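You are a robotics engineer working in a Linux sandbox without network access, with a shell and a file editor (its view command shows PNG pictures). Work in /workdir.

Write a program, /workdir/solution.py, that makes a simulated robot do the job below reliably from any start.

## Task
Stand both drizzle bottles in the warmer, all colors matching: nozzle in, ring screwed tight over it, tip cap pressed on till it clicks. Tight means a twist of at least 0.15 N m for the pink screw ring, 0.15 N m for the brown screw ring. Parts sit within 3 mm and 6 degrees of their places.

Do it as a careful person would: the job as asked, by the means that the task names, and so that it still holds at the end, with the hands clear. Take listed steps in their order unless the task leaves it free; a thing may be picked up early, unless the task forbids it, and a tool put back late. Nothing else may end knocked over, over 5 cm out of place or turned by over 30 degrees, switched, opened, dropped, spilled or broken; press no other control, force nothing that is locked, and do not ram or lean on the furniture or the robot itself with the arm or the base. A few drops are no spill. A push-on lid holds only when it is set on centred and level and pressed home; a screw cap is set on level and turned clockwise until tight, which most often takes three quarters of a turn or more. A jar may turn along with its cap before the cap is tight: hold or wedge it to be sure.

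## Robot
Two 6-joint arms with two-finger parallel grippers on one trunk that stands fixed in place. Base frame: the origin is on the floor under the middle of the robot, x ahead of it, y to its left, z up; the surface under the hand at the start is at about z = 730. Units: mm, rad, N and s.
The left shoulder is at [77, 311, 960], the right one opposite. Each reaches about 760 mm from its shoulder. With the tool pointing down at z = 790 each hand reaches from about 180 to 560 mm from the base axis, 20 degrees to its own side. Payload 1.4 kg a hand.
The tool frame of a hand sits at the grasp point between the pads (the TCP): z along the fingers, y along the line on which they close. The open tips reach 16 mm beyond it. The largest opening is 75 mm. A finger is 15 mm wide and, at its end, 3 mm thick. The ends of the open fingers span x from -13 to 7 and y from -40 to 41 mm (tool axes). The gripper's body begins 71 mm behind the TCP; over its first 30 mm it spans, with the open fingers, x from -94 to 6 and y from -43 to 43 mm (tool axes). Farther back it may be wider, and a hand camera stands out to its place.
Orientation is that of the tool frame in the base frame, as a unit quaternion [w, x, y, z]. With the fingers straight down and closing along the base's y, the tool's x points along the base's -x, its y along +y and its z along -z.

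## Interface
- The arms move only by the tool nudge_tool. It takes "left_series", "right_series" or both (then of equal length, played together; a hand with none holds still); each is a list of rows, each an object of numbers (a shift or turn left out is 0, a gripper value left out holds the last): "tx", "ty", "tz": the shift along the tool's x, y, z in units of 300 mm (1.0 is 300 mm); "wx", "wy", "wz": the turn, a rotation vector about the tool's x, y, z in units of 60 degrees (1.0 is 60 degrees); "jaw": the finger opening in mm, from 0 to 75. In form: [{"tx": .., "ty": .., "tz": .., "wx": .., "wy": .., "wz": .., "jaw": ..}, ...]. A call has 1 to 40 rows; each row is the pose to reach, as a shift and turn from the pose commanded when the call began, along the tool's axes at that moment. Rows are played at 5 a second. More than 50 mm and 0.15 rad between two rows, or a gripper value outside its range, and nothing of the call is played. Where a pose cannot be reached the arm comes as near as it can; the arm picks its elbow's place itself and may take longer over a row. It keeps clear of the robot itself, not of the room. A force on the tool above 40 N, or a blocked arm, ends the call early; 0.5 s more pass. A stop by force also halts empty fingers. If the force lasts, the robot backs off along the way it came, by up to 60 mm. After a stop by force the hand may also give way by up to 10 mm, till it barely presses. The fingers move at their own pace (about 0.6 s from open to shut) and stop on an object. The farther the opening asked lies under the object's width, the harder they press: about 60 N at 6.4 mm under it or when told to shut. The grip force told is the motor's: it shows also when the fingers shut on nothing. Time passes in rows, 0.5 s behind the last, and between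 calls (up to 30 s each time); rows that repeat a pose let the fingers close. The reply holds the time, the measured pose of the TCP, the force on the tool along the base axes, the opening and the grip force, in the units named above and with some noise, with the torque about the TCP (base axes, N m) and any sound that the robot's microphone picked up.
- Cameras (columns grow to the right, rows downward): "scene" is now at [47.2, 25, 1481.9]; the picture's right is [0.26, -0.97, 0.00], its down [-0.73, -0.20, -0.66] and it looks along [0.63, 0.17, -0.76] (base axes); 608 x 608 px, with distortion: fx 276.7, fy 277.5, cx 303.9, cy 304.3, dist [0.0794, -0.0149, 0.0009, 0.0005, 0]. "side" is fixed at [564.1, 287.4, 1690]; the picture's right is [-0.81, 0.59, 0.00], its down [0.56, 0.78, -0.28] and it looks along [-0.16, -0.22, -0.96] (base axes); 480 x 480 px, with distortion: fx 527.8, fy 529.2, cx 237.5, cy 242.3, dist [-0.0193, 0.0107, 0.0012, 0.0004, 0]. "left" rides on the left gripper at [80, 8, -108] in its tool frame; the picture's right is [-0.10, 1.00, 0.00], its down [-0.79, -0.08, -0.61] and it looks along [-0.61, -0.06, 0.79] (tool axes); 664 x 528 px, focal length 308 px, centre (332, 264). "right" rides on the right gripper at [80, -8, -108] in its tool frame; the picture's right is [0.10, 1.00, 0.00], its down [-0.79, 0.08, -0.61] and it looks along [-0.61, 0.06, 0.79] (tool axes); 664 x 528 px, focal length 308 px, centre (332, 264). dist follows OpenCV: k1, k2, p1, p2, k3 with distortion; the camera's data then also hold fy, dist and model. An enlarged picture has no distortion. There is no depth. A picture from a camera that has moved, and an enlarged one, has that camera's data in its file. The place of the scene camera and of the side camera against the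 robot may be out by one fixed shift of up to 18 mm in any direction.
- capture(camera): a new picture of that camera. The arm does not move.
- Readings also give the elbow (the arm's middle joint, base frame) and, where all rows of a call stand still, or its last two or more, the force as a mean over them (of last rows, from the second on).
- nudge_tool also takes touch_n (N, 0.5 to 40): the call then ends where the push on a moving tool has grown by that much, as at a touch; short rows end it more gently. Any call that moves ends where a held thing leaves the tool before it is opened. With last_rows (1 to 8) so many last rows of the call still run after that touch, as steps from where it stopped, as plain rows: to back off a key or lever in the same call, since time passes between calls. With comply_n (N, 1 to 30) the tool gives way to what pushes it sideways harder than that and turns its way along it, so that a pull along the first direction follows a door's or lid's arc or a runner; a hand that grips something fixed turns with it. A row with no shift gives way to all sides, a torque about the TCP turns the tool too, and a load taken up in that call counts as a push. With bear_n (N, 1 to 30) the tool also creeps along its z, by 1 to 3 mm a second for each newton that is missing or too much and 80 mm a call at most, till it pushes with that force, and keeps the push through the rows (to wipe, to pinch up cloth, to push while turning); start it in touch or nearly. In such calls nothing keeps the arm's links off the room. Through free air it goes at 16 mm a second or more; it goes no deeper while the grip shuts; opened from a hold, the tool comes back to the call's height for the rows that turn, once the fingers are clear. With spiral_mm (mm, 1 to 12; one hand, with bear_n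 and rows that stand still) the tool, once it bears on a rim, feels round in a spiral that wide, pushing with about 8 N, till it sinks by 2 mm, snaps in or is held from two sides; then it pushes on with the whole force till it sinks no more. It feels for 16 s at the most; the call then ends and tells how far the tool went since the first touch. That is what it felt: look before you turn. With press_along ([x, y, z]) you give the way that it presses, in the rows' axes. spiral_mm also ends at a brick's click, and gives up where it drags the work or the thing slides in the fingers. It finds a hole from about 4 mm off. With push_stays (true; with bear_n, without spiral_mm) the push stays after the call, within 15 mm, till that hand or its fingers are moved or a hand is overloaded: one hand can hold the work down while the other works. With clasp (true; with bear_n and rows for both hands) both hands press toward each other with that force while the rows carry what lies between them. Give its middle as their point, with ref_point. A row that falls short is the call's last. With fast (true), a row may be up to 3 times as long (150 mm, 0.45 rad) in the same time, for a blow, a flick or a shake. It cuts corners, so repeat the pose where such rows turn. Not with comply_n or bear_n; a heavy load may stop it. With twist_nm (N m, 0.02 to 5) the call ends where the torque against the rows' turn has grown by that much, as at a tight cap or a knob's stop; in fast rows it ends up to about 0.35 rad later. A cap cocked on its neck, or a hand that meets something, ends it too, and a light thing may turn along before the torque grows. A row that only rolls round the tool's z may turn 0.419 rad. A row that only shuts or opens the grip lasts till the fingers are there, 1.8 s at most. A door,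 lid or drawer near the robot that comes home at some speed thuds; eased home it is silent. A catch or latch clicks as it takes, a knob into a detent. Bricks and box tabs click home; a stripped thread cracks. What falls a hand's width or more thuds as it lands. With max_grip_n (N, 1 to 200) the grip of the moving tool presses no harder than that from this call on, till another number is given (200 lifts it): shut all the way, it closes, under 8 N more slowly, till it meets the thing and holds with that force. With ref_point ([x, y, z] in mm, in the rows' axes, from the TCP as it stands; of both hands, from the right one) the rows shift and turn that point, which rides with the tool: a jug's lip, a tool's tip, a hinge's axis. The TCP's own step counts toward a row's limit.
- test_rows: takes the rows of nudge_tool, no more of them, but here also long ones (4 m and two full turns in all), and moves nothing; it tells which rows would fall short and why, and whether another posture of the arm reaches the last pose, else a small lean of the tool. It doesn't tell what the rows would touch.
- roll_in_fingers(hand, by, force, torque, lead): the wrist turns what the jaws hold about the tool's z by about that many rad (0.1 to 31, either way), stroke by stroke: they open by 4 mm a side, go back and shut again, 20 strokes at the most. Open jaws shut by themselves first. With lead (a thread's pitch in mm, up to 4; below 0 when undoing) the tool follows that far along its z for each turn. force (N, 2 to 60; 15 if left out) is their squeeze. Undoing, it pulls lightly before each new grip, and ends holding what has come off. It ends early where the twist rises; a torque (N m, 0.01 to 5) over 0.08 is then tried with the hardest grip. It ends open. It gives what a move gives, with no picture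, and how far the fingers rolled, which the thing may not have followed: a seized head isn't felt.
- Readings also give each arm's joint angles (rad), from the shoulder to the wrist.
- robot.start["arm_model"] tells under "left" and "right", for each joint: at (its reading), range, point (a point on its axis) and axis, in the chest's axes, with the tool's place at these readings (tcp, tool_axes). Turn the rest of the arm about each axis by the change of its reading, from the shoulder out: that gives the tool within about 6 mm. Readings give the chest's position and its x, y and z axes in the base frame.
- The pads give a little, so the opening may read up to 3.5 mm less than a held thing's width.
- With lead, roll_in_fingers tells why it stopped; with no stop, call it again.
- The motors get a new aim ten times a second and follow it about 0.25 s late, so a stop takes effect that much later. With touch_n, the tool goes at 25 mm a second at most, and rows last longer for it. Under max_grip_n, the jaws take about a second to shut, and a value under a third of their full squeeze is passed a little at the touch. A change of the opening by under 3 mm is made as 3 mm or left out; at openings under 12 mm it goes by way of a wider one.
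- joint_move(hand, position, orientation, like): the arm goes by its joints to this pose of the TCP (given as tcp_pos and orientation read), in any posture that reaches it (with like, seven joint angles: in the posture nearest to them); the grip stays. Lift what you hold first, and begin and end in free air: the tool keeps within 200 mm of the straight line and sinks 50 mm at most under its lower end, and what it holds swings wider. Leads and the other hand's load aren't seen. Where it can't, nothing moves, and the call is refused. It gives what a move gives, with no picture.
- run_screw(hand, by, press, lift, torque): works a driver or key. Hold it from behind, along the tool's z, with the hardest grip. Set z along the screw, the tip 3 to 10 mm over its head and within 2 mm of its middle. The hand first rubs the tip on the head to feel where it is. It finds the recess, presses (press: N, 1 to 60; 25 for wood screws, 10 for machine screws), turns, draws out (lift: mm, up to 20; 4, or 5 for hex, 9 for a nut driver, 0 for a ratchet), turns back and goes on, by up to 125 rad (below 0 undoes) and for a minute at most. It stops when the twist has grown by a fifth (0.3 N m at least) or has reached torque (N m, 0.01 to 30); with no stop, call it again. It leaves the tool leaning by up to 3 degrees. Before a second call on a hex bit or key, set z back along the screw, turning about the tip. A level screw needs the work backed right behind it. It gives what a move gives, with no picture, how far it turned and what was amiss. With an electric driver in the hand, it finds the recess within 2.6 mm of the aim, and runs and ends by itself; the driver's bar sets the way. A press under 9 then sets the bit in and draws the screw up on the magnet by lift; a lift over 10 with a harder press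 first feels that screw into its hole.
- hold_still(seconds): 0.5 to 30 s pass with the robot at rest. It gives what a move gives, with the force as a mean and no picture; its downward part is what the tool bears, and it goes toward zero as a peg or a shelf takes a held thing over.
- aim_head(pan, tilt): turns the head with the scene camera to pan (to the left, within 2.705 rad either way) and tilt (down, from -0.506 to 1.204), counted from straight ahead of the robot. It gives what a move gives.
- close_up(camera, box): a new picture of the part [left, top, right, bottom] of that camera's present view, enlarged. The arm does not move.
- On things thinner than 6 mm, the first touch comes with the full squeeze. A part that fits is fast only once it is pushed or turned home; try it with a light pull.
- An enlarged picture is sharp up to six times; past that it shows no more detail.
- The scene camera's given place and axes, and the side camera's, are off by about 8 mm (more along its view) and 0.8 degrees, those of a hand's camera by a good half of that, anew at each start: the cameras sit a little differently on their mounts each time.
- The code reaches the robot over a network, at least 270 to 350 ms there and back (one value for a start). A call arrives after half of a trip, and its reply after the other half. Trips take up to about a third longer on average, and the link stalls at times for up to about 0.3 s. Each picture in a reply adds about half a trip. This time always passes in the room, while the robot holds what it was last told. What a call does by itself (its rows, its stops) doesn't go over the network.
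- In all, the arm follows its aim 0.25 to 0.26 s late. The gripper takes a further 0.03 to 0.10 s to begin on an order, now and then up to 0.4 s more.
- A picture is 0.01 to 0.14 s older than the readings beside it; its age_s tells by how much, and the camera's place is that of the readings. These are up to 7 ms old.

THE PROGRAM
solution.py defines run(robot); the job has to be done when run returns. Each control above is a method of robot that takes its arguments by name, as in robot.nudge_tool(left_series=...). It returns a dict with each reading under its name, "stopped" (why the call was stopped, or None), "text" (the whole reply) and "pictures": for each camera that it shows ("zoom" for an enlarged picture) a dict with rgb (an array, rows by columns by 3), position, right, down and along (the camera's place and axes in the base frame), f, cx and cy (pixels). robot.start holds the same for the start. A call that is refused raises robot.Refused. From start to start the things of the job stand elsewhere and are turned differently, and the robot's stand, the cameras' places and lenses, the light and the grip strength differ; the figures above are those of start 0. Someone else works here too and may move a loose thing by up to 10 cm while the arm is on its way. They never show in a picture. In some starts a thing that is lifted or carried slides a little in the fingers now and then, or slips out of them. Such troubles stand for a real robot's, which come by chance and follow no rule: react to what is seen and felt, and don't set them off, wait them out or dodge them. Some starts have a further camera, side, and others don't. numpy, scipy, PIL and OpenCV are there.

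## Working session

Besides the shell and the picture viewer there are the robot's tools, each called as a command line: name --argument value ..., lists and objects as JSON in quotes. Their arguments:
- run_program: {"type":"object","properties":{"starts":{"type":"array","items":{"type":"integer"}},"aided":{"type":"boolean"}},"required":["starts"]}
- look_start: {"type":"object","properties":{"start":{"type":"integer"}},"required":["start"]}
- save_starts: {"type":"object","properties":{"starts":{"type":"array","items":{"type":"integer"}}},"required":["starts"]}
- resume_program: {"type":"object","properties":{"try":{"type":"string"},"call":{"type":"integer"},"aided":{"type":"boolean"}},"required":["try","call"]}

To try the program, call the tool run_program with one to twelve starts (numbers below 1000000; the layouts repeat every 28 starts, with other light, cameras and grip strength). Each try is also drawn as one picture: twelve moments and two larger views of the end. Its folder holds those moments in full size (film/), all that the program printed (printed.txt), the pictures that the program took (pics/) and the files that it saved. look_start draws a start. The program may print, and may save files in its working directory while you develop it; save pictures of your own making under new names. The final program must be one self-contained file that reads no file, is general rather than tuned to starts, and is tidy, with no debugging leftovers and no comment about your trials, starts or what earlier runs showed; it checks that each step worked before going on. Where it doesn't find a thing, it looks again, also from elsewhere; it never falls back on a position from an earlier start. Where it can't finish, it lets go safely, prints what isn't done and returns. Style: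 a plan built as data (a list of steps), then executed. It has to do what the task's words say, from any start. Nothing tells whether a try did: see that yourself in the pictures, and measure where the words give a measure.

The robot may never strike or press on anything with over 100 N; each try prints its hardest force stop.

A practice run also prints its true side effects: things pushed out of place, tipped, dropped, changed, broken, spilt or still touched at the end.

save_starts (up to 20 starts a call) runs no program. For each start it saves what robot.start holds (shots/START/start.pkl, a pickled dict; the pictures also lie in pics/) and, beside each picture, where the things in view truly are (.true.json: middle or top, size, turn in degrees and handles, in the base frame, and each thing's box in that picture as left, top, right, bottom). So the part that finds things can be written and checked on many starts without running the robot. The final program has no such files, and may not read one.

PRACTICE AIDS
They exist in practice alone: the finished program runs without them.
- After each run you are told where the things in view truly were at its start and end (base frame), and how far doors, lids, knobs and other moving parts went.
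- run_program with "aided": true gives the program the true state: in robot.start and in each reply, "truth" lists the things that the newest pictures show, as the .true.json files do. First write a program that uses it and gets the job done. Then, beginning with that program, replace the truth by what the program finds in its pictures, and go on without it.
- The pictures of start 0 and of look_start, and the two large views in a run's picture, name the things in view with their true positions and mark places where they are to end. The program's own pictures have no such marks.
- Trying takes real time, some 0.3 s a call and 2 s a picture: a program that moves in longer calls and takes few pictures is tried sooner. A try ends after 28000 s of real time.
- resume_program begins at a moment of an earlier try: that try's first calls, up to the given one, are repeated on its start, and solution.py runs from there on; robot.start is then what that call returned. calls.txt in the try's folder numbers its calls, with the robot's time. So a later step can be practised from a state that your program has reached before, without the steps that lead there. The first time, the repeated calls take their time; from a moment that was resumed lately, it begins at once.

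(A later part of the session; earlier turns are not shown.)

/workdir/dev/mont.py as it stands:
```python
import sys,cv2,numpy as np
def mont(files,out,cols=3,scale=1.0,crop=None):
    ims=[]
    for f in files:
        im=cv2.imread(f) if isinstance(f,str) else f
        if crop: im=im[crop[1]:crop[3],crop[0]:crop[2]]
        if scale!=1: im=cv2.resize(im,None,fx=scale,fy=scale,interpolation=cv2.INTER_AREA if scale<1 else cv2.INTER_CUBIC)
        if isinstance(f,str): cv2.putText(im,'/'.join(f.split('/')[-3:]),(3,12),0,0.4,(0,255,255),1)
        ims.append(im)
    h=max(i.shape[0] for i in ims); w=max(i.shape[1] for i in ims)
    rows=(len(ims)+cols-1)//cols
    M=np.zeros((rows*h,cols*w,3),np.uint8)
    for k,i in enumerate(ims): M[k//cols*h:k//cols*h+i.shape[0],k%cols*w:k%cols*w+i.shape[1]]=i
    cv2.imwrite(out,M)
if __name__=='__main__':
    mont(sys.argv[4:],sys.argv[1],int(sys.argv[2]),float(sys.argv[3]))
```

View /tmp/mv.png

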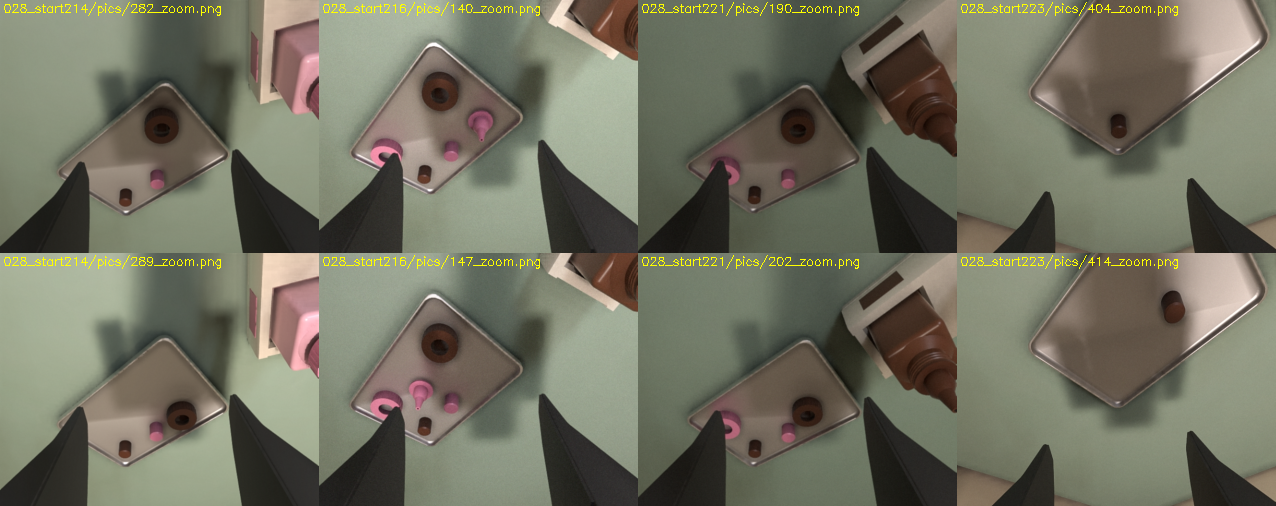

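run_program --starts '[309,310,311,312,313,314,315,316,317,318,319,320]' --aided false

```text
start 309: the program ran to its end; ended at 873 s after 375 calls; force stops 0; side effects: none; picture: runs/029_start309/film.png
truly, at the start (base frame, mm): bottle warmer middle [478.0, 179.0, 752.0], turned 50.0 degrees; pink drizzle bottle middle [529.0, 347.0, 788.0], turned -96.0 degrees; pink nozzle middle [495.0, -15.0, 755.0], turned 107.0 degrees; brown drizzle bottle middle [542.0, 426.0, 788.0], turned -96.0 degrees; brown nozzle middle [456.0, -90.0, 755.0], turned 107.0 degrees; pink screw ring middle [473.0, -147.0, 742.0], turned 107.0 degrees; pink tip cap middle [515.0, -72.0, 745.0], turned 107.0 degrees; brown screw ring middle [438.0, -33.0, 742.0], turned 107.0 degrees; brown tip cap middle [531.0, -130.0, 745.0], turned 107.0 degrees; nozzle tray middle [484.0, -81.0, 735.0], turned -73.0 degrees; bottle tray middle [533.0, 387.0, 735.0], turned -96.0 degrees
truly, at the end (base frame, mm): bottle warmer middle [478.0, 179.0, 752.0], turned 50.0 degrees; pink drizzle bottle middle [449.0, 145.0, 792.0], turned -133.0 degrees; pink nozzle middle [449.0, 145.0, 860.0], turned 116.0 degrees; brown drizzle bottle middle [508.0, 213.0, 792.0], turned -131.0 degrees; brown nozzle middle [508.0, 213.0, 860.0], turned 137.0 degrees; pink screw ring middle [449.0, 145.0, 844.0], turned 115.0 degrees; pink tip cap middle [449.0, 145.0, 876.0], turned 125.0 degrees; brown screw ring middle [508.0, 213.0, 844.0], turned 129.0 degrees; brown tip cap middle [508.0, 213.0, 876.0], turned 139.0 degrees; bottle tray middle [533.0, 387.0, 735.0], turned -96.0 degrees; nozzle tray middle [484.0, -81.0, 735.0], turned -73.0 degrees
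All done.

start 310: the program ran to its end; ended at 890 s after 385 calls; force stops 0; side effects: none; picture: runs/029_start310/film.png
truly, at the start (base frame, mm): bottle warmer middle [530.0, 132.0, 752.0], turned -20.0 degrees; pink drizzle bottle middle [467.0, 334.0, 788.0], turned -120.0 degrees; pink nozzle middle [526.0, 8.0, 755.0], turned 90.0 degrees; brown drizzle bottle middle [512.0, 400.0, 788.0], turned -120.0 degrees; brown nozzle middle [466.0, -51.0, 755.0], turned 90.0 degrees; pink screw ring middle [466.0, -111.0, 742.0], turned 90.0 degrees; pink tip cap middle [528.0, -52.0, 745.0], turned 90.0 degrees; brown screw ring middle [466.0, 9.0, 742.0], turned 90.0 degrees; brown tip cap middle [526.0, -112.0, 745.0], turned 90.0 degrees; nozzle tray middle [496.0, -51.0, 735.0], turned -90.0 degrees; bottle tray middle [487.0, 368.0, 735.0], turned -120.0 degrees
truly, at the end (base frame, mm): bottle warmer middle [530.0, 132.0, 752.0], turned -20.0 degrees; pink drizzle bottle middle [488.0, 147.0, 792.0], turned -111.0 degrees; pink nozzle middle [488.0, 147.0, 860.0], turned 103.0 degrees; brown drizzle bottle middle [573.0, 116.0, 792.0], turned 159.0 degrees; brown nozzle middle [572.0, 116.0, 860.0], turned 109.0 degrees; pink screw ring middle [488.0, 147.0, 844.0], turned 110.0 degrees; pink tip cap middle [488.0, 147.0, 876.0], turned 107.0 degrees; brown screw ring middle [573.0, 116.0, 844.0], turned 100.0 degrees; brown tip cap middle [572.0, 116.0, 876.0], turned 112.0 degrees; bottle tray middle [487.0, 368.0, 735.0], turned -120.0 degrees; nozzle tray middle [496.0, -51.0, 735.0], turned -90.0 degrees
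All done.

start 311: the program ran to its end; ended at 871 s after 394 calls; force stops 0; side effects: none; picture: runs/029_start311/film.png
truly, at the start (base frame, mm): bottle warmer middle [507.0, 165.0, 752.0], turned 179.0 degrees; pink drizzle bottle middle [532.0, 377.0, 788.0], turned -91.0 degrees; pink nozzle middle [528.0, -49.0, 755.0], turned 87.0 degrees; brown drizzle bottle middle [539.0, 457.0, 788.0], turned -91.0 degrees; brown nozzle middle [465.0, -106.0, 755.0], turned 87.0 degrees; pink screw ring middle [462.0, -166.0, 742.0], turned 87.0 degrees; pink tip cap middle [527.0, -109.0, 745.0], turned 87.0 degrees; brown screw ring middle [468.0, -46.0, 742.0], turned 87.0 degrees; brown tip cap middle [522.0, -168.0, 745.0], turned 87.0 degrees; nozzle tray middle [495.0, -107.0, 735.0], turned -93.0 degrees; bottle tray middle [533.0, 417.0, 735.0], turned -91.0 degrees
truly, at the end (base frame, mm): bottle warmer middle [507.0, 165.0, 752.0], turned 179.0 degrees; pink drizzle bottle middle [552.0, 164.0, 792.0], turned -91.0 degrees; pink nozzle middle [552.0, 164.0, 860.0], turned 118.0 degrees; brown drizzle bottle middle [463.0, 165.0, 792.0], turned -91.0 degrees; brown nozzle middle [463.0, 165.0, 860.0], turned 112.0 degrees; pink screw ring middle [552.0, 164.0, 844.0], turned 108.0 degrees; pink tip cap middle [552.0, 164.0, 876.0], turned 118.0 degrees; brown screw ring middle [463.0, 165.0, 844.0], turned 91.0 degrees; brown tip cap middle [463.0, 165.0, 876.0], turned 116.0 degrees; bottle tray middle [533.0, 417.0, 735.0], turned -91.0 degrees; nozzle tray middle [495.0, -107.0, 735.0], turned -93.0 degrees
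All done.

start 312: the program ran to its end; ended at 955 s after 426 calls; force stops 0; side effects: none; picture: runs/029_start312/film.png
truly, at the start (base frame, mm): bottle warmer middle [513.0, 113.0, 752.0], turned -179.0 degrees; pink drizzle bottle middle [491.0, 373.0, 788.0], turned -103.0 degrees; pink nozzle middle [525.0, -48.0, 755.0], turned 91.0 degrees; brown drizzle bottle middle [513.0, 450.0, 788.0], turned -103.0 degrees; brown nozzle middle [466.0, -109.0, 755.0], turned 91.0 degrees; pink screw ring middle [468.0, -169.0, 742.0], turned 91.0 degrees; pink tip cap middle [528.0, -108.0, 745.0], turned 91.0 degrees; brown screw ring middle [465.0, -49.0, 742.0], turned 91.0 degrees; brown tip cap middle [528.0, -168.0, 745.0], turned 91.0 degrees; bottle tray middle [499.0, 412.0, 735.0], turned -103.0 degrees; nozzle tray middle [496.0, -108.0, 735.0], turned -89.0 degrees
truly, at the end (base frame, mm): bottle warmer middle [512.0, 113.0, 752.0], turned -179.0 degrees; pink drizzle bottle middle [558.0, 113.0, 792.0], turned -179.0 degrees; pink nozzle middle [559.0, 113.0, 860.0], turned 104.0 degrees; brown drizzle bottle middle [468.0, 112.0, 792.0], turned -91.0 degrees; brown nozzle middle [468.0, 112.0, 860.0], turned 100.0 degrees; pink screw ring middle [558.0, 113.0, 844.0], turned 101.0 degrees; pink tip cap middle [559.0, 113.0, 876.0], turned 116.0 degrees; brown screw ring middle [468.0, 112.0, 844.0], turned 86.0 degrees; brown tip cap middle [468.0, 112.0, 876.0], turned 148.0 degrees; bottle tray middle [499.0, 412.0, 735.0], turned -103.0 degrees; nozzle tray middle [497.0, -108.0, 735.0], turned -89.0 degrees
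All done.

start 313: the program ran to its end; ended at 895 s after 379 calls; force stops 0; side effects: none; picture: runs/029_start313/film.png
truly, at the start (base frame, mm): bottle warmer middle [476.0, 122.0, 752.0], turned 162.0 degrees; pink drizzle bottle middle [502.0, 349.0, 788.0], turned -68.0 degrees; pink nozzle middle [515.0, -20.0, 755.0], turned 95.0 degrees; brown drizzle bottle middle [476.0, 424.0, 788.0], turned -68.0 degrees; brown nozzle middle [460.0, -85.0, 755.0], turned 95.0 degrees; pink screw ring middle [465.0, -145.0, 742.0], turned 95.0 degrees; pink tip cap middle [522.0, -80.0, 745.0], turned 95.0 degrees; brown screw ring middle [455.0, -25.0, 742.0], turned 95.0 degrees; brown tip cap middle [525.0, -140.0, 745.0], turned 95.0 degrees; nozzle tray middle [490.0, -83.0, 735.0], turned -85.0 degrees; bottle tray middle [486.0, 386.0, 735.0], turned -68.0 degrees
truly, at the end (base frame, mm): bottle warmer middle [476.0, 122.0, 752.0], turned 161.0 degrees; pink drizzle bottle middle [519.0, 107.0, 792.0], turned -110.0 degrees; pink nozzle middle [520.0, 107.0, 860.0], turned 110.0 degrees; brown drizzle bottle middle [434.0, 136.0, 792.0], turned -109.0 degrees; brown nozzle middle [433.0, 136.0, 860.0], turned 117.0 degrees; pink screw ring middle [519.0, 107.0, 844.0], turned 111.0 degrees; pink tip cap middle [520.0, 107.0, 876.0], turned 116.0 degrees; brown screw ring middle [434.0, 135.0, 844.0], turned 101.0 degrees; brown tip cap middle [433.0, 136.0, 876.0], turned 123.0 degrees; bottle tray middle [486.0, 386.0, 735.0], turned -68.0 degrees; nozzle tray middle [490.0, -83.0, 735.0], turned -85.0 degrees
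All done.

start 314: the program ran to its end; ended at 908 s after 394 calls; force stops 0; side effects: none; picture: runs/029_start314/film.png
truly, at the start (base frame, mm): bottle warmer middle [476.0, 203.0, 752.0], turned -160.0 degrees; pink drizzle bottle middle [523.0, 378.0, 788.0], turned -80.0 degrees; pink nozzle middle [495.0, -19.0, 755.0], turned 108.0 degrees; brown drizzle bottle middle [515.0, 458.0, 788.0], turned -80.0 degrees; brown nozzle middle [456.0, -94.0, 755.0], turned 108.0 degrees; pink screw ring middle [474.0, -152.0, 742.0], turned 108.0 degrees; pink tip cap middle [515.0, -76.0, 745.0], turned 108.0 degrees; brown screw ring middle [438.0, -37.0, 742.0], turned 108.0 degrees; brown tip cap middle [531.0, -133.0, 745.0], turned 108.0 degrees; nozzle tray middle [485.0, -85.0, 735.0], turned -72.0 degrees; bottle tray middle [516.0, 418.0, 735.0], turned -80.0 degrees
truly, at the end (base frame, mm): bottle warmer middle [476.0, 203.0, 752.0], turned -160.0 degrees; pink drizzle bottle middle [518.0, 218.0, 792.0], turned -71.0 degrees; pink nozzle middle [518.0, 218.0, 860.0], turned 133.0 degrees; brown drizzle bottle middle [434.0, 187.0, 792.0], turned -70.0 degrees; brown nozzle middle [434.0, 188.0, 860.0], turned 128.0 degrees; pink screw ring middle [518.0, 218.0, 844.0], turned 138.0 degrees; pink tip cap middle [518.0, 218.0, 876.0], turned 140.0 degrees; brown screw ring middle [434.0, 187.0, 844.0], turned 112.0 degrees; brown tip cap middle [434.0, 188.0, 876.0], turned 134.0 degrees; bottle tray middle [516.0, 418.0, 735.0], turned -80.0 degrees; nozzle tray middle [485.0, -85.0, 735.0], turned -72.0 degrees
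All done.

start 315: the program ran to its end; ended at 902 s after 402 calls; force stops 0; side effects: none; picture: runs/029_start315/film.png
truly, at the start (base frame, mm): bottle warmer middle [456.0, 162.0, 752.0], turned -76.0 degrees; pink drizzle bottle middle [525.0, 317.0, 788.0], turned -84.0 degrees; pink nozzle middle [506.0, -33.0, 755.0], turned 111.0 degrees; brown drizzle bottle middle [521.0, 397.0, 788.0], turned -84.0 degrees; brown nozzle middle [471.0, -110.0, 755.0], turned 111.0 degrees; pink screw ring middle [493.0, -166.0, 742.0], turned 111.0 degrees; pink tip cap middle [529.0, -88.0, 745.0], turned 111.0 degrees; brown screw ring middle [450.0, -54.0, 742.0], turned 111.0 degrees; brown tip cap middle [549.0, -145.0, 745.0], turned 111.0 degrees; nozzle tray middle [499.0, -100.0, 735.0], turned -69.0 degrees; bottle tray middle [521.0, 356.0, 735.0], turned -84.0 degrees
truly, at the end (base frame, mm): bottle warmer middle [455.0, 161.0, 752.0], turned -77.0 degrees; pink drizzle bottle middle [446.0, 205.0, 792.0], turned -77.0 degrees; pink nozzle middle [446.0, 205.0, 860.0], turned 124.0 degrees; brown drizzle bottle middle [465.0, 117.0, 792.0], turned -79.0 degrees; brown nozzle middle [465.0, 117.0, 860.0], turned 135.0 degrees; pink screw ring middle [446.0, 205.0, 844.0], turned 125.0 degrees; pink tip cap middle [446.0, 205.0, 876.0], turned 135.0 degrees; brown screw ring middle [465.0, 117.0, 844.0], turned 119.0 degrees; brown tip cap middle [465.0, 117.0, 876.0], turned 127.0 degrees; bottle tray middle [521.0, 356.0, 735.0], turned -84.0 degrees; nozzle tray middle [499.0, -100.0, 735.0], turned -69.0 degrees
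All done.

start 316: the program ran to its end; ended at 921 s after 417 calls; force stops 0; side effects: none; picture: runs/029_start316/film.png
truly, at the start (base frame, mm): bottle warmer middle [528.0, 164.0, 752.0], turned 140.0 degrees; pink drizzle bottle middle [516.0, 383.0, 788.0], turned -91.0 degrees; pink nozzle middle [518.0, -4.0, 755.0], turned 99.0 degrees; brown drizzle bottle middle [522.0, 463.0, 788.0], turned -91.0 degrees; brown nozzle middle [467.0, -73.0, 755.0], turned 99.0 degrees; pink screw ring middle [477.0, -132.0, 742.0], turned 99.0 degrees; pink tip cap middle [529.0, -63.0, 745.0], turned 99.0 degrees; brown screw ring middle [458.0, -13.0, 742.0], turned 99.0 degrees; brown tip cap middle [536.0, -123.0, 745.0], turned 99.0 degrees; nozzle tray middle [497.0, -68.0, 735.0], turned -81.0 degrees; bottle tray middle [517.0, 423.0, 735.0], turned -91.0 degrees
truly, at the end (base frame, mm): bottle warmer middle [527.0, 164.0, 752.0], turned 140.0 degrees; pink drizzle bottle middle [562.0, 134.0, 792.0], turned -132.0 degrees; pink nozzle middle [562.0, 134.0, 860.0], turned 108.0 degrees; brown drizzle bottle middle [493.0, 193.0, 792.0], turned -132.0 degrees; brown nozzle middle [493.0, 192.0, 860.0], turned 131.0 degrees; pink screw ring middle [562.0, 134.0, 844.0], turned 134.0 degrees; pink tip cap middle [562.0, 134.0, 876.0], turned 115.0 degrees; brown screw ring middle [493.0, 193.0, 844.0], turned 116.0 degrees; brown tip cap middle [493.0, 192.0, 876.0], turned 126.0 degrees; bottle tray middle [517.0, 423.0, 735.0], turned -91.0 degrees; nozzle tray middle [497.0, -68.0, 735.0], turned -81.0 degrees
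Setback (screw the pink ring tight): the pink ring is not where it was
All done.

start 317: the program ran to its end; ended at 1380 s after 583 calls; force stops 0; side effects: none; picture: runs/029_start317/film.png
truly, at the start (base frame, mm): bottle warmer middle [525.0, 141.0, 752.0], turned 36.0 degrees; pink drizzle bottle middle [511.0, 333.0, 788.0], turned -86.0 degrees; pink nozzle middle [560.0, -115.0, 755.0], turned 67.0 degrees; brown drizzle bottle middle [511.0, 413.0, 788.0], turned -86.0 degrees; brown nozzle middle [481.0, -146.0, 755.0], turned 67.0 degrees; pink screw ring middle [458.0, -201.0, 742.0], turned 67.0 degrees; pink tip cap middle [538.0, -170.0, 745.0], turned 67.0 degrees; brown screw ring middle [505.0, -91.0, 742.0], turned 67.0 degrees; brown tip cap middle [513.0, -225.0, 745.0], turned 67.0 degrees; nozzle tray middle [509.0, -158.0, 735.0], turned -113.0 degrees; bottle tray middle [509.0, 373.0, 735.0], turned -86.0 degrees
truly, at the end (base frame, mm): bottle warmer middle [545.0, 137.0, 752.0], turned 32.0 degrees; pink drizzle bottle middle [507.0, 114.0, 792.0], turned -148.0 degrees; pink nozzle middle [507.0, 114.0, 860.0], turned 73.0 degrees; brown drizzle bottle middle [414.0, -36.0, 754.0], turned -55.0 degrees; brown nozzle middle [453.0, -92.0, 754.0], turned 34.0 degrees; pink screw ring middle [507.0, 114.0, 844.0], turned 90.0 degrees; pink tip cap middle [507.0, 114.0, 876.0], turned 136.0 degrees; brown screw ring middle [443.0, -79.0, 754.0], turned 34.0 degrees; brown tip cap middle [513.0, -225.0, 745.0], turned 67.0 degrees; bottle tray middle [509.0, 373.0, 735.0], turned -86.0 degrees; nozzle tray middle [509.0, -158.0, 735.0], turned -113.0 degrees
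Setback (screw the brown ring tight): a pose is out of the left arm's reach
Setback (screw the brown ring tight): the brown ring is not seen on its seat
Setback (screw the brown ring tight): the brown ring is not where it was
Setback (screw the brown ring tight): the brown ring is not where it was
Setback (screw the brown ring tight): the brown ring is not where it was
Setback (screw the pink ring tight): the pink nozzle is not where it was
Setback (screw the pink ring tight): the pink ring is not where it was
Setback (screw the brown ring tight): the left arm was stopped in row 7 (left hand): the held thing left the tool; the commanded pose is now the measured one
Setback (screw the brown ring tight): the brown nozzle is not where it was
Setback (screw the brown ring tight): the brown ring has slipped out of the fingers
Setback (screw the brown ring tight): the fingers missed the brown ring and shut to 47 mm
Setback (screw the brown ring tight): the brown ring is not where it was
Not done: screw the brown ring tight; press the brown cap on

start 318: the program ran to its end; ended at 940 s after 412 calls; force stops 0; side effects: none; picture: runs/029_start318/film.png
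truly, at the start (base frame, mm): bottle warmer middle [498.0, 190.0, 752.0], turned -179.0 degrees; pink drizzle bottle middle [514.0, 378.0, 788.0], turned -79.0 degrees; pink nozzle middle [539.0, -24.0, 755.0], turned 100.0 degrees; brown drizzle bottle middle [504.0, 457.0, 788.0], turned -79.0 degrees; brown nozzle middle [491.0, -94.0, 755.0], turned 100.0 degrees; pink screw ring middle [501.0, -153.0, 742.0], turned 100.0 degrees; pink tip cap middle [552.0, -83.0, 745.0], turned 100.0 degrees; brown screw ring middle [480.0, -35.0, 742.0], turned 100.0 degrees; brown tip cap middle [560.0, -142.0, 745.0], turned 100.0 degrees; nozzle tray middle [520.0, -89.0, 735.0], turned -80.0 degrees; bottle tray middle [507.0, 417.0, 735.0], turned -79.0 degrees
truly, at the end (base frame, mm): bottle warmer middle [498.0, 190.0, 752.0], turned -179.0 degrees; pink drizzle bottle middle [544.0, 191.0, 792.0], turned -90.0 degrees; pink nozzle middle [543.0, 191.0, 860.0], turned 134.0 degrees; brown drizzle bottle middle [454.0, 190.0, 792.0], turned -91.0 degrees; brown nozzle middle [454.0, 189.0, 860.0], turned 117.0 degrees; pink screw ring middle [543.0, 191.0, 844.0], turned 107.0 degrees; pink tip cap middle [543.0, 191.0, 876.0], turned 133.0 degrees; brown screw ring middle [454.0, 190.0, 844.0], turned 109.0 degrees; brown tip cap middle [454.0, 189.0, 876.0], turned 158.0 degrees; bottle tray middle [507.0, 417.0, 735.0], turned -79.0 degrees; nozzle tray middle [520.0, -89.0, 735.0], turned -80.0 degrees
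Setback (put the pink nozzle in its bottle): the pink nozzle has shifted
All done.

start 319: the program ran to its end; ended at 979 s after 416 calls; force stops 0; side effects: none; picture: runs/029_start319/film.png
truly, at the start (base frame, mm): bottle warmer middle [512.0, 120.0, 752.0], turned -78.0 degrees; pink drizzle bottle middle [537.0, 285.0, 788.0], turned -83.0 degrees; pink nozzle middle [550.0, -40.0, 755.0], turned 93.0 degrees; brown drizzle bottle middle [532.0, 365.0, 788.0], turned -83.0 degrees; brown nozzle middle [493.0, -103.0, 755.0], turned 93.0 degrees; pink screw ring middle [496.0, -163.0, 742.0], turned 93.0 degrees; pink tip cap middle [555.0, -100.0, 745.0], turned 93.0 degrees; brown screw ring middle [490.0, -43.0, 742.0], turned 93.0 degrees; brown tip cap middle [556.0, -160.0, 745.0], turned 93.0 degrees; nozzle tray middle [523.0, -101.0, 735.0], turned -87.0 degrees; bottle tray middle [532.0, 325.0, 735.0], turned -83.0 degrees
truly, at the end (base frame, mm): bottle warmer middle [512.0, 120.0, 752.0], turned -79.0 degrees; pink drizzle bottle middle [503.0, 164.0, 792.0], turned -81.0 degrees; pink nozzle middle [503.0, 164.0, 860.0], turned 125.0 degrees; brown drizzle bottle middle [521.0, 76.0, 792.0], turned -80.0 degrees; brown nozzle middle [521.0, 76.0, 860.0], turned 99.0 degrees; pink screw ring middle [503.0, 164.0, 844.0], turned 110.0 degrees; pink tip cap middle [503.0, 164.0, 876.0], turned 109.0 degrees; brown screw ring middle [521.0, 76.0, 844.0], turned 85.0 degrees; brown tip cap middle [521.0, 76.0, 876.0], turned 137.0 degrees; bottle tray middle [532.0, 325.0, 735.0], turned -83.0 degrees; nozzle tray middle [523.0, -101.0, 735.0], turned -87.0 degrees
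Setback (put the pink nozzle in its bottle): the pink nozzle is not where it was
All done.

start 320: the program ran to its end; ended at 844 s after 370 calls; force stops 0; side effects: none; picture: runs/029_start320/film.png
truly, at the start (base frame, mm): bottle warmer middle [473.0, 180.0, 752.0], turned -80.0 degrees; pink drizzle bottle middle [490.0, 369.0, 788.0], turned -85.0 degrees; pink nozzle middle [508.0, -46.0, 755.0], turned 95.0 degrees; brown drizzle bottle middle [487.0, 449.0, 788.0], turned -85.0 degrees; brown nozzle middle [454.0, -111.0, 755.0], turned 95.0 degrees; pink screw ring middle [460.0, -171.0, 742.0], turned 95.0 degrees; pink tip cap middle [516.0, -106.0, 745.0], turned 95.0 degrees; brown screw ring middle [449.0, -52.0, 742.0], turned 95.0 degrees; brown tip cap middle [519.0, -166.0, 745.0], turned 95.0 degrees; nozzle tray middle [484.0, -109.0, 735.0], turned -85.0 degrees; bottle tray middle [486.0, 409.0, 735.0], turned -85.0 degrees
truly, at the end (base frame, mm): bottle warmer middle [473.0, 180.0, 752.0], turned -80.0 degrees; pink drizzle bottle middle [466.0, 224.0, 792.0], turned -81.0 degrees; pink nozzle middle [466.0, 224.0, 860.0], turned 72.0 degrees; brown drizzle bottle middle [481.0, 136.0, 792.0], turned -81.0 degrees; brown nozzle middle [481.0, 136.0, 860.0], turned 122.0 degrees; pink screw ring middle [466.0, 224.0, 844.0], turned 62.0 degrees; pink tip cap middle [466.0, 224.0, 876.0], turned 125.0 degrees; brown screw ring middle [481.0, 136.0, 844.0], turned 110.0 degrees; brown tip cap middle [481.0, 136.0, 876.0], turned 126.0 degrees; bottle tray middle [486.0, 409.0, 735.0], turned -85.0 degrees; nozzle tray middle [484.0, -109.0, 735.0], turned -85.0 degrees
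All done.
```

View /workdir/runs/029_start317/film.png

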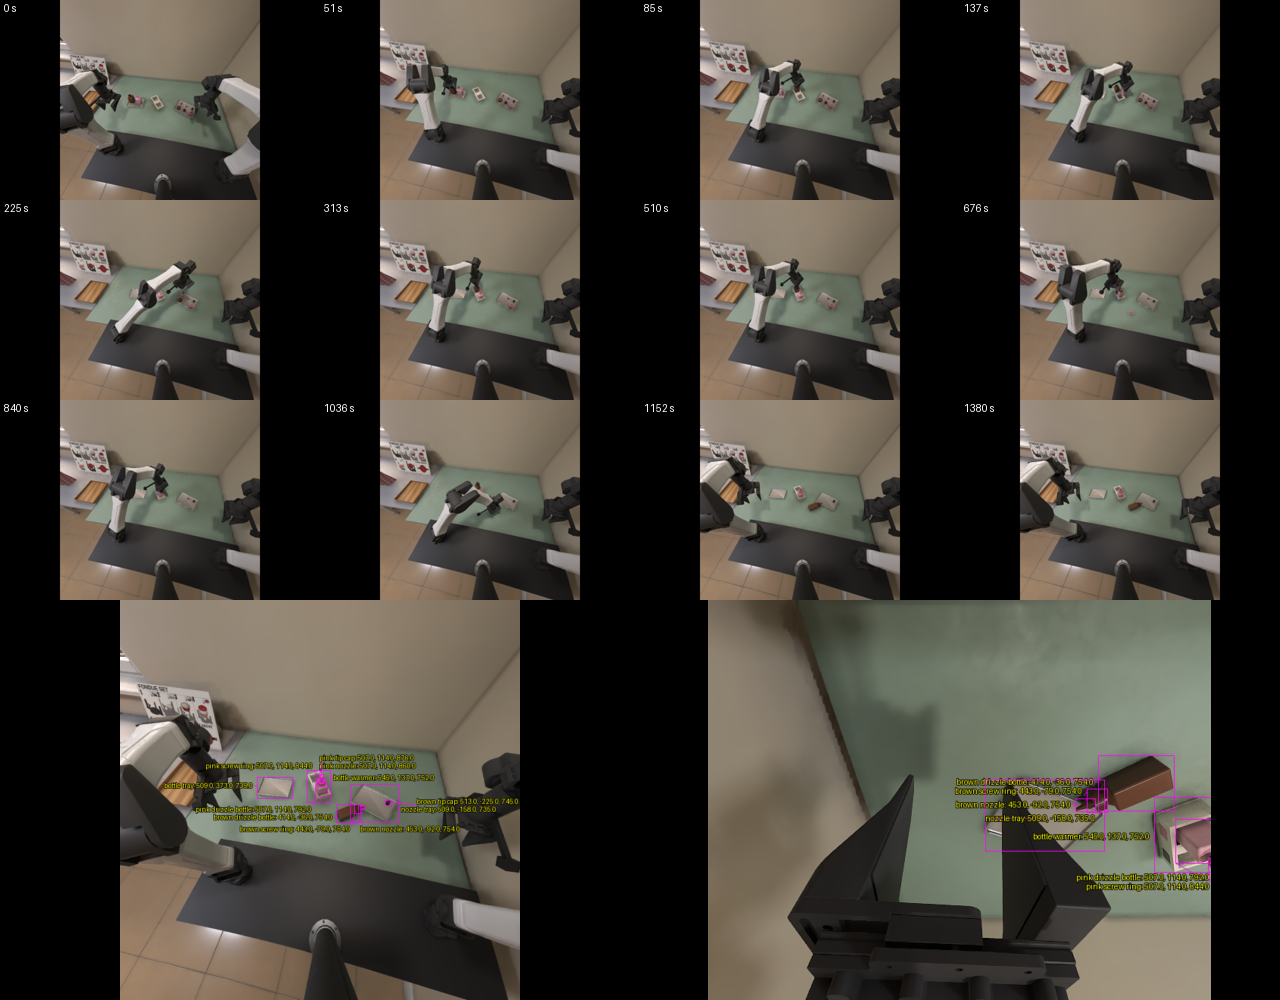

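```bash
cd /workdir; awk '{printf "%s:%s%s ", $1,int($2),substr($4,1,1)}' runs/029_start317/calls.txt | cut -c1200-4200; echo; cat dev/spied.py; ls runs/029_start317/pics/*.png | sed 's/.*\///;s/_zoom.png//' | tr '\n' ' '
```

```text
:267n 154:269n 155:270c 156:270c 157:275n 158:275c 159:276c 160:280n 161:280c 162:284n 163:284c 164:287n 165:287c 166:289n 167:291n 168:292n 169:294n 170:295n 171:297n 172:299n 173:300c 174:306n 175:306c 176:307c 177:309n 178:312n 179:314n 180:316n 181:317n 182:329n 183:330n 184:332n 185:339n 186:340c 187:341n 188:343n 189:355n 190:359n 191:361n 192:362n 193:370n 194:370c 195:372n 196:374n 197:375n 198:377n 199:389n 200:393n 201:395n 202:396n 203:404n 204:404c 205:406n 206:408n 207:419n 208:424n 209:425n 210:426n 211:434n 212:434c 213:436n 214:447n 215:451n 216:453n 217:454n 218:462n 219:462c 220:464n 221:465n 222:467n 223:468n 224:470n 225:481n 226:486n 227:487n 228:488n 229:496n 230:496c 231:499n 232:509n 233:513n 234:515n 235:517n 236:519n 237:521h 238:523n 239:525n 240:527n 241:528n 242:530n 243:532n 244:534n 245:535j 246:544n 247:546n 248:546c 249:551n 250:551c 251:553n 252:554n 253:556n 254:558n 255:559n 256:561n 257:563n 258:564n 259:566n 260:568n 261:569h 262:570n 263:572n 264:574n 265:577n 266:577c 267:579j 268:583n 269:583c 270:588n 271:589c 272:591n 273:594n 274:595c 275:596c 276:596c 277:600n 278:601c 279:603n 280:606n 281:606c 282:609n 283:612n 284:612c 285:615n 286:620n 287:620c 288:621c 289:625n 290:625c 291:630n 292:630c 293:633n 294:633c 295:635n 296:637n 297:639n 298:640c 299:646n 300:647c 301:649n 302:654n 303:654c 304:655c 305:657n 306:659n 307:660n 308:662n 309:664n 310:665n 311:667n 312:669n 313:671n 314:675n 315:676c 316:677c 317:682n 318:682c 319:687n 320:687c 321:688c 322:692n 323:692c 324:696n 325:696c 326:699n 327:700n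 328:704n 329:705c 330:705c 331:709n 332:710c 333:713n 334:714c 335:716n 336:717c 337:719n 338:720n 339:722n 340:724n 341:725c 342:731n 343:731c 344:732c 345:734n 346:737n 347:738n 348:740n 349:742n 350:744n 351:754n 352:755n 353:756n 354:764n 355:764c 356:766n 357:768n 358:779n 359:783n 360:784n 361:786n 362:793n 363:794c 364:796n 365:809n 366:814n 367:815n 368:817n 369:824n 370:825c 371:827n 372:839n 373:844n 374:845n 375:847n 376:854n 377:854c 378:857n 379:869n 380:873n 381:875n 382:876n 383:884n 384:884c 385:886n 386:899n 387:904n 388:905n 389:906n 390:914n 391:914c 392:917n 393:929n 394:933n 395:935n 396:937n 397:939n 398:940n 399:942h 400:943n 401:945n 402:947n 403:949n 404:949c 405:950c 406:952j 407:960n 408:965n 409:965c 410:966c 411:970n 412:970c 413:974n 414:974c 415:977n 416:977c 417:979n 418:980n 419:983n 420:985n 421:985c 422:990n 423:991c 424:991c 425:994n 426:995n 427:997n 428:999n 429:1001n 430:1002n 431:1004n 432:1006n 433:1008n 434:1013n 435:1019n 436:1019c 437:1020c 438:1024n 439:1024c 440:1028n 441:1028c 442:1031n 443:1031c 444:1033n 445:1035n 446:1037n 447:1038c 448:1043n 449:1043c 450:1044c 451:1046n 452:1048n 453:1049n 454:1051n 455:1053n 456:1055n 457:1056n 458:1058n 459:1059n 460:1061n 461:1063n 462:1065n 463:1065c 464:1066c 465:1072n 466:1077n 467:1078c 468:1081n 469:1082c 470:1084n 471:1084c 472:1086n 473:1088n 474:1091n 475:1093h 476:1096n 477:1097n 478:1099j 479:1101n 480:1101c 

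import sys;sys.path.insert(0,'/workdir/dev')
import spy
def run(robot): spy.main(robot)
000_left.png 000_right.png 000_scene.png 000_side.png 001 006 007 012 014_scene.png 015 016 017 020 021 024 027 028 030 033 035 040 044 046 074 075 078 079 082 085 087 096 098 101 121 122 125 126 128 130 133 138 141 142 154 155 158 159 161 163 165 172 175 176 187 188 190 191 194 196 198 207 209 210 222 231 243 252 260 272 292 294 311 314 316 319 320 321 323 327 330 333 334 336 338 340 345 347 350 351 363 364 366 368 369 371 373 377 378 380 383 385 390 392 393 405 414 421 429 437 444 458 459 463 464 466 468 470 476 478 479 491 492 494 496 498 503 505 506 519 520 523 525 527 537 545 546 548 550 552 556_scene.png 557 558 559 560 561 562 563 564 565 566 567 568 569 570 571 572 573 574 576 579 582 586 589 592 595 598 601 605 606 608 610 612 633 634 637 639 641 
```

```bash
cd /workdir && p=runs/029_start317/pics; python3 dev/mont.py /tmp/m317.png 4 0.48 $p/{222,260,272,292,294,311,314,316,319,320,321,323}_zoom.png; cp dev/spied.py solution.py
```

```text
(no output)
```

View /tmp/m317.png

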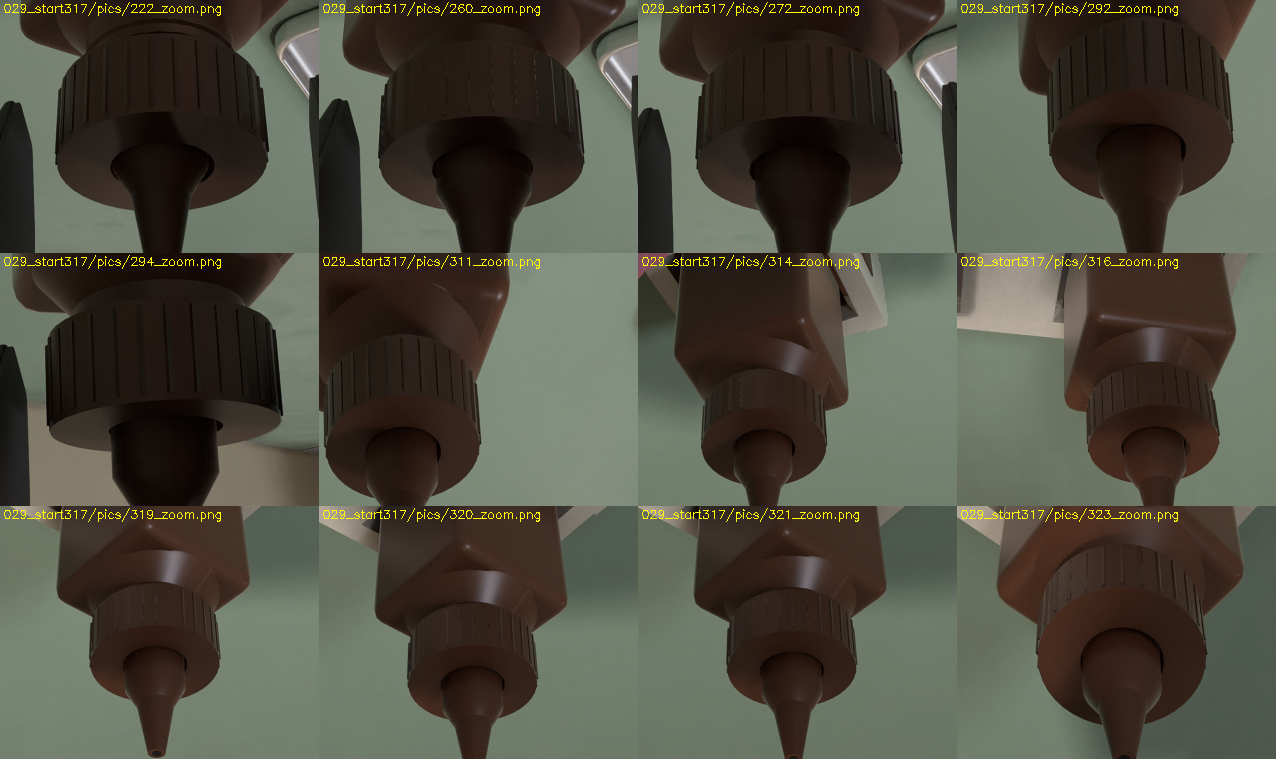

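run_program --starts '[317]' --aided true

```text
start 317: the program ran to its end; ended at 2710 s after 1074 calls; force stops 0; side effects: none; picture: runs/030_start317/film.png
truly, at the start (base frame, mm): bottle warmer middle [525.0, 141.0, 752.0], turned 36.0 degrees; pink drizzle bottle middle [511.0, 333.0, 788.0], turned -86.0 degrees; pink nozzle middle [560.0, -115.0, 755.0], turned 67.0 degrees; brown drizzle bottle middle [511.0, 413.0, 788.0], turned -86.0 degrees; brown nozzle middle [481.0, -146.0, 755.0], turned 67.0 degrees; pink screw ring middle [458.0, -201.0, 742.0], turned 67.0 degrees; pink tip cap middle [538.0, -170.0, 745.0], turned 67.0 degrees; brown screw ring middle [505.0, -91.0, 742.0], turned 67.0 degrees; brown tip cap middle [513.0, -225.0, 745.0], turned 67.0 degrees; nozzle tray middle [509.0, -158.0, 735.0], turned -113.0 degrees; bottle tray middle [509.0, 373.0, 735.0], turned -86.0 degrees
truly, at the end (base frame, mm): bottle warmer middle [542.0, 136.0, 752.0], turned 32.0 degrees; pink drizzle bottle middle [504.0, 112.0, 792.0], turned -149.0 degrees; pink nozzle middle [504.0, 112.0, 860.0], turned 77.0 degrees; brown drizzle bottle middle [315.0, 64.0, 754.0], turned -168.0 degrees; brown nozzle middle [300.0, 131.0, 755.0], turned 12.0 degrees; pink screw ring middle [504.0, 112.0, 844.0], turned 83.0 degrees; pink tip cap middle [504.0, 112.0, 876.0], turned 177.0 degrees; brown screw ring middle [304.0, 115.0, 754.0], turned 12.0 degrees; brown tip cap middle [513.0, -224.0, 745.0], turned 67.0 degrees; bottle tray middle [509.0, 373.0, 735.0], turned -86.0 degrees; nozzle tray middle [509.0, -157.0, 735.0], turned -113.0 degrees
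Setback (put the pink nozzle in its bottle): the pink nozzle has shifted
Setback (screw the brown ring tight): a pose is out of the left arm's reach
Setback (screw the brown ring tight): the brown ring is not seen on its seat
Setback (screw the brown ring tight): the brown nozzle is not where it was
Setback (screw the brown ring tight): not found: brown ring
Setback (screw the brown ring tight): not found: brown ring
Setback (press the pink cap on): the pink cap is not where it was
Setback (press the pink cap on): the pink cap is not where it was
Setback (press the pink cap on): the pink cap is not where it was
Setback (press the pink cap on): the pink cap is not where it was
Setback (press the pink cap on): the pink cap is not where it was
Setback (screw the brown ring tight): not found: brown ring
Setback (screw the brown ring tight): the brown ring is not seen from the right hand
Setback (screw the brown ring tight): not found: brown ring
Setback (screw the brown ring tight): the brown ring is not seen from the right hand
Setback (screw the brown ring tight): the brown ring is not seen from the right hand
Not done: screw the brown ring tight; press the brown cap on
```

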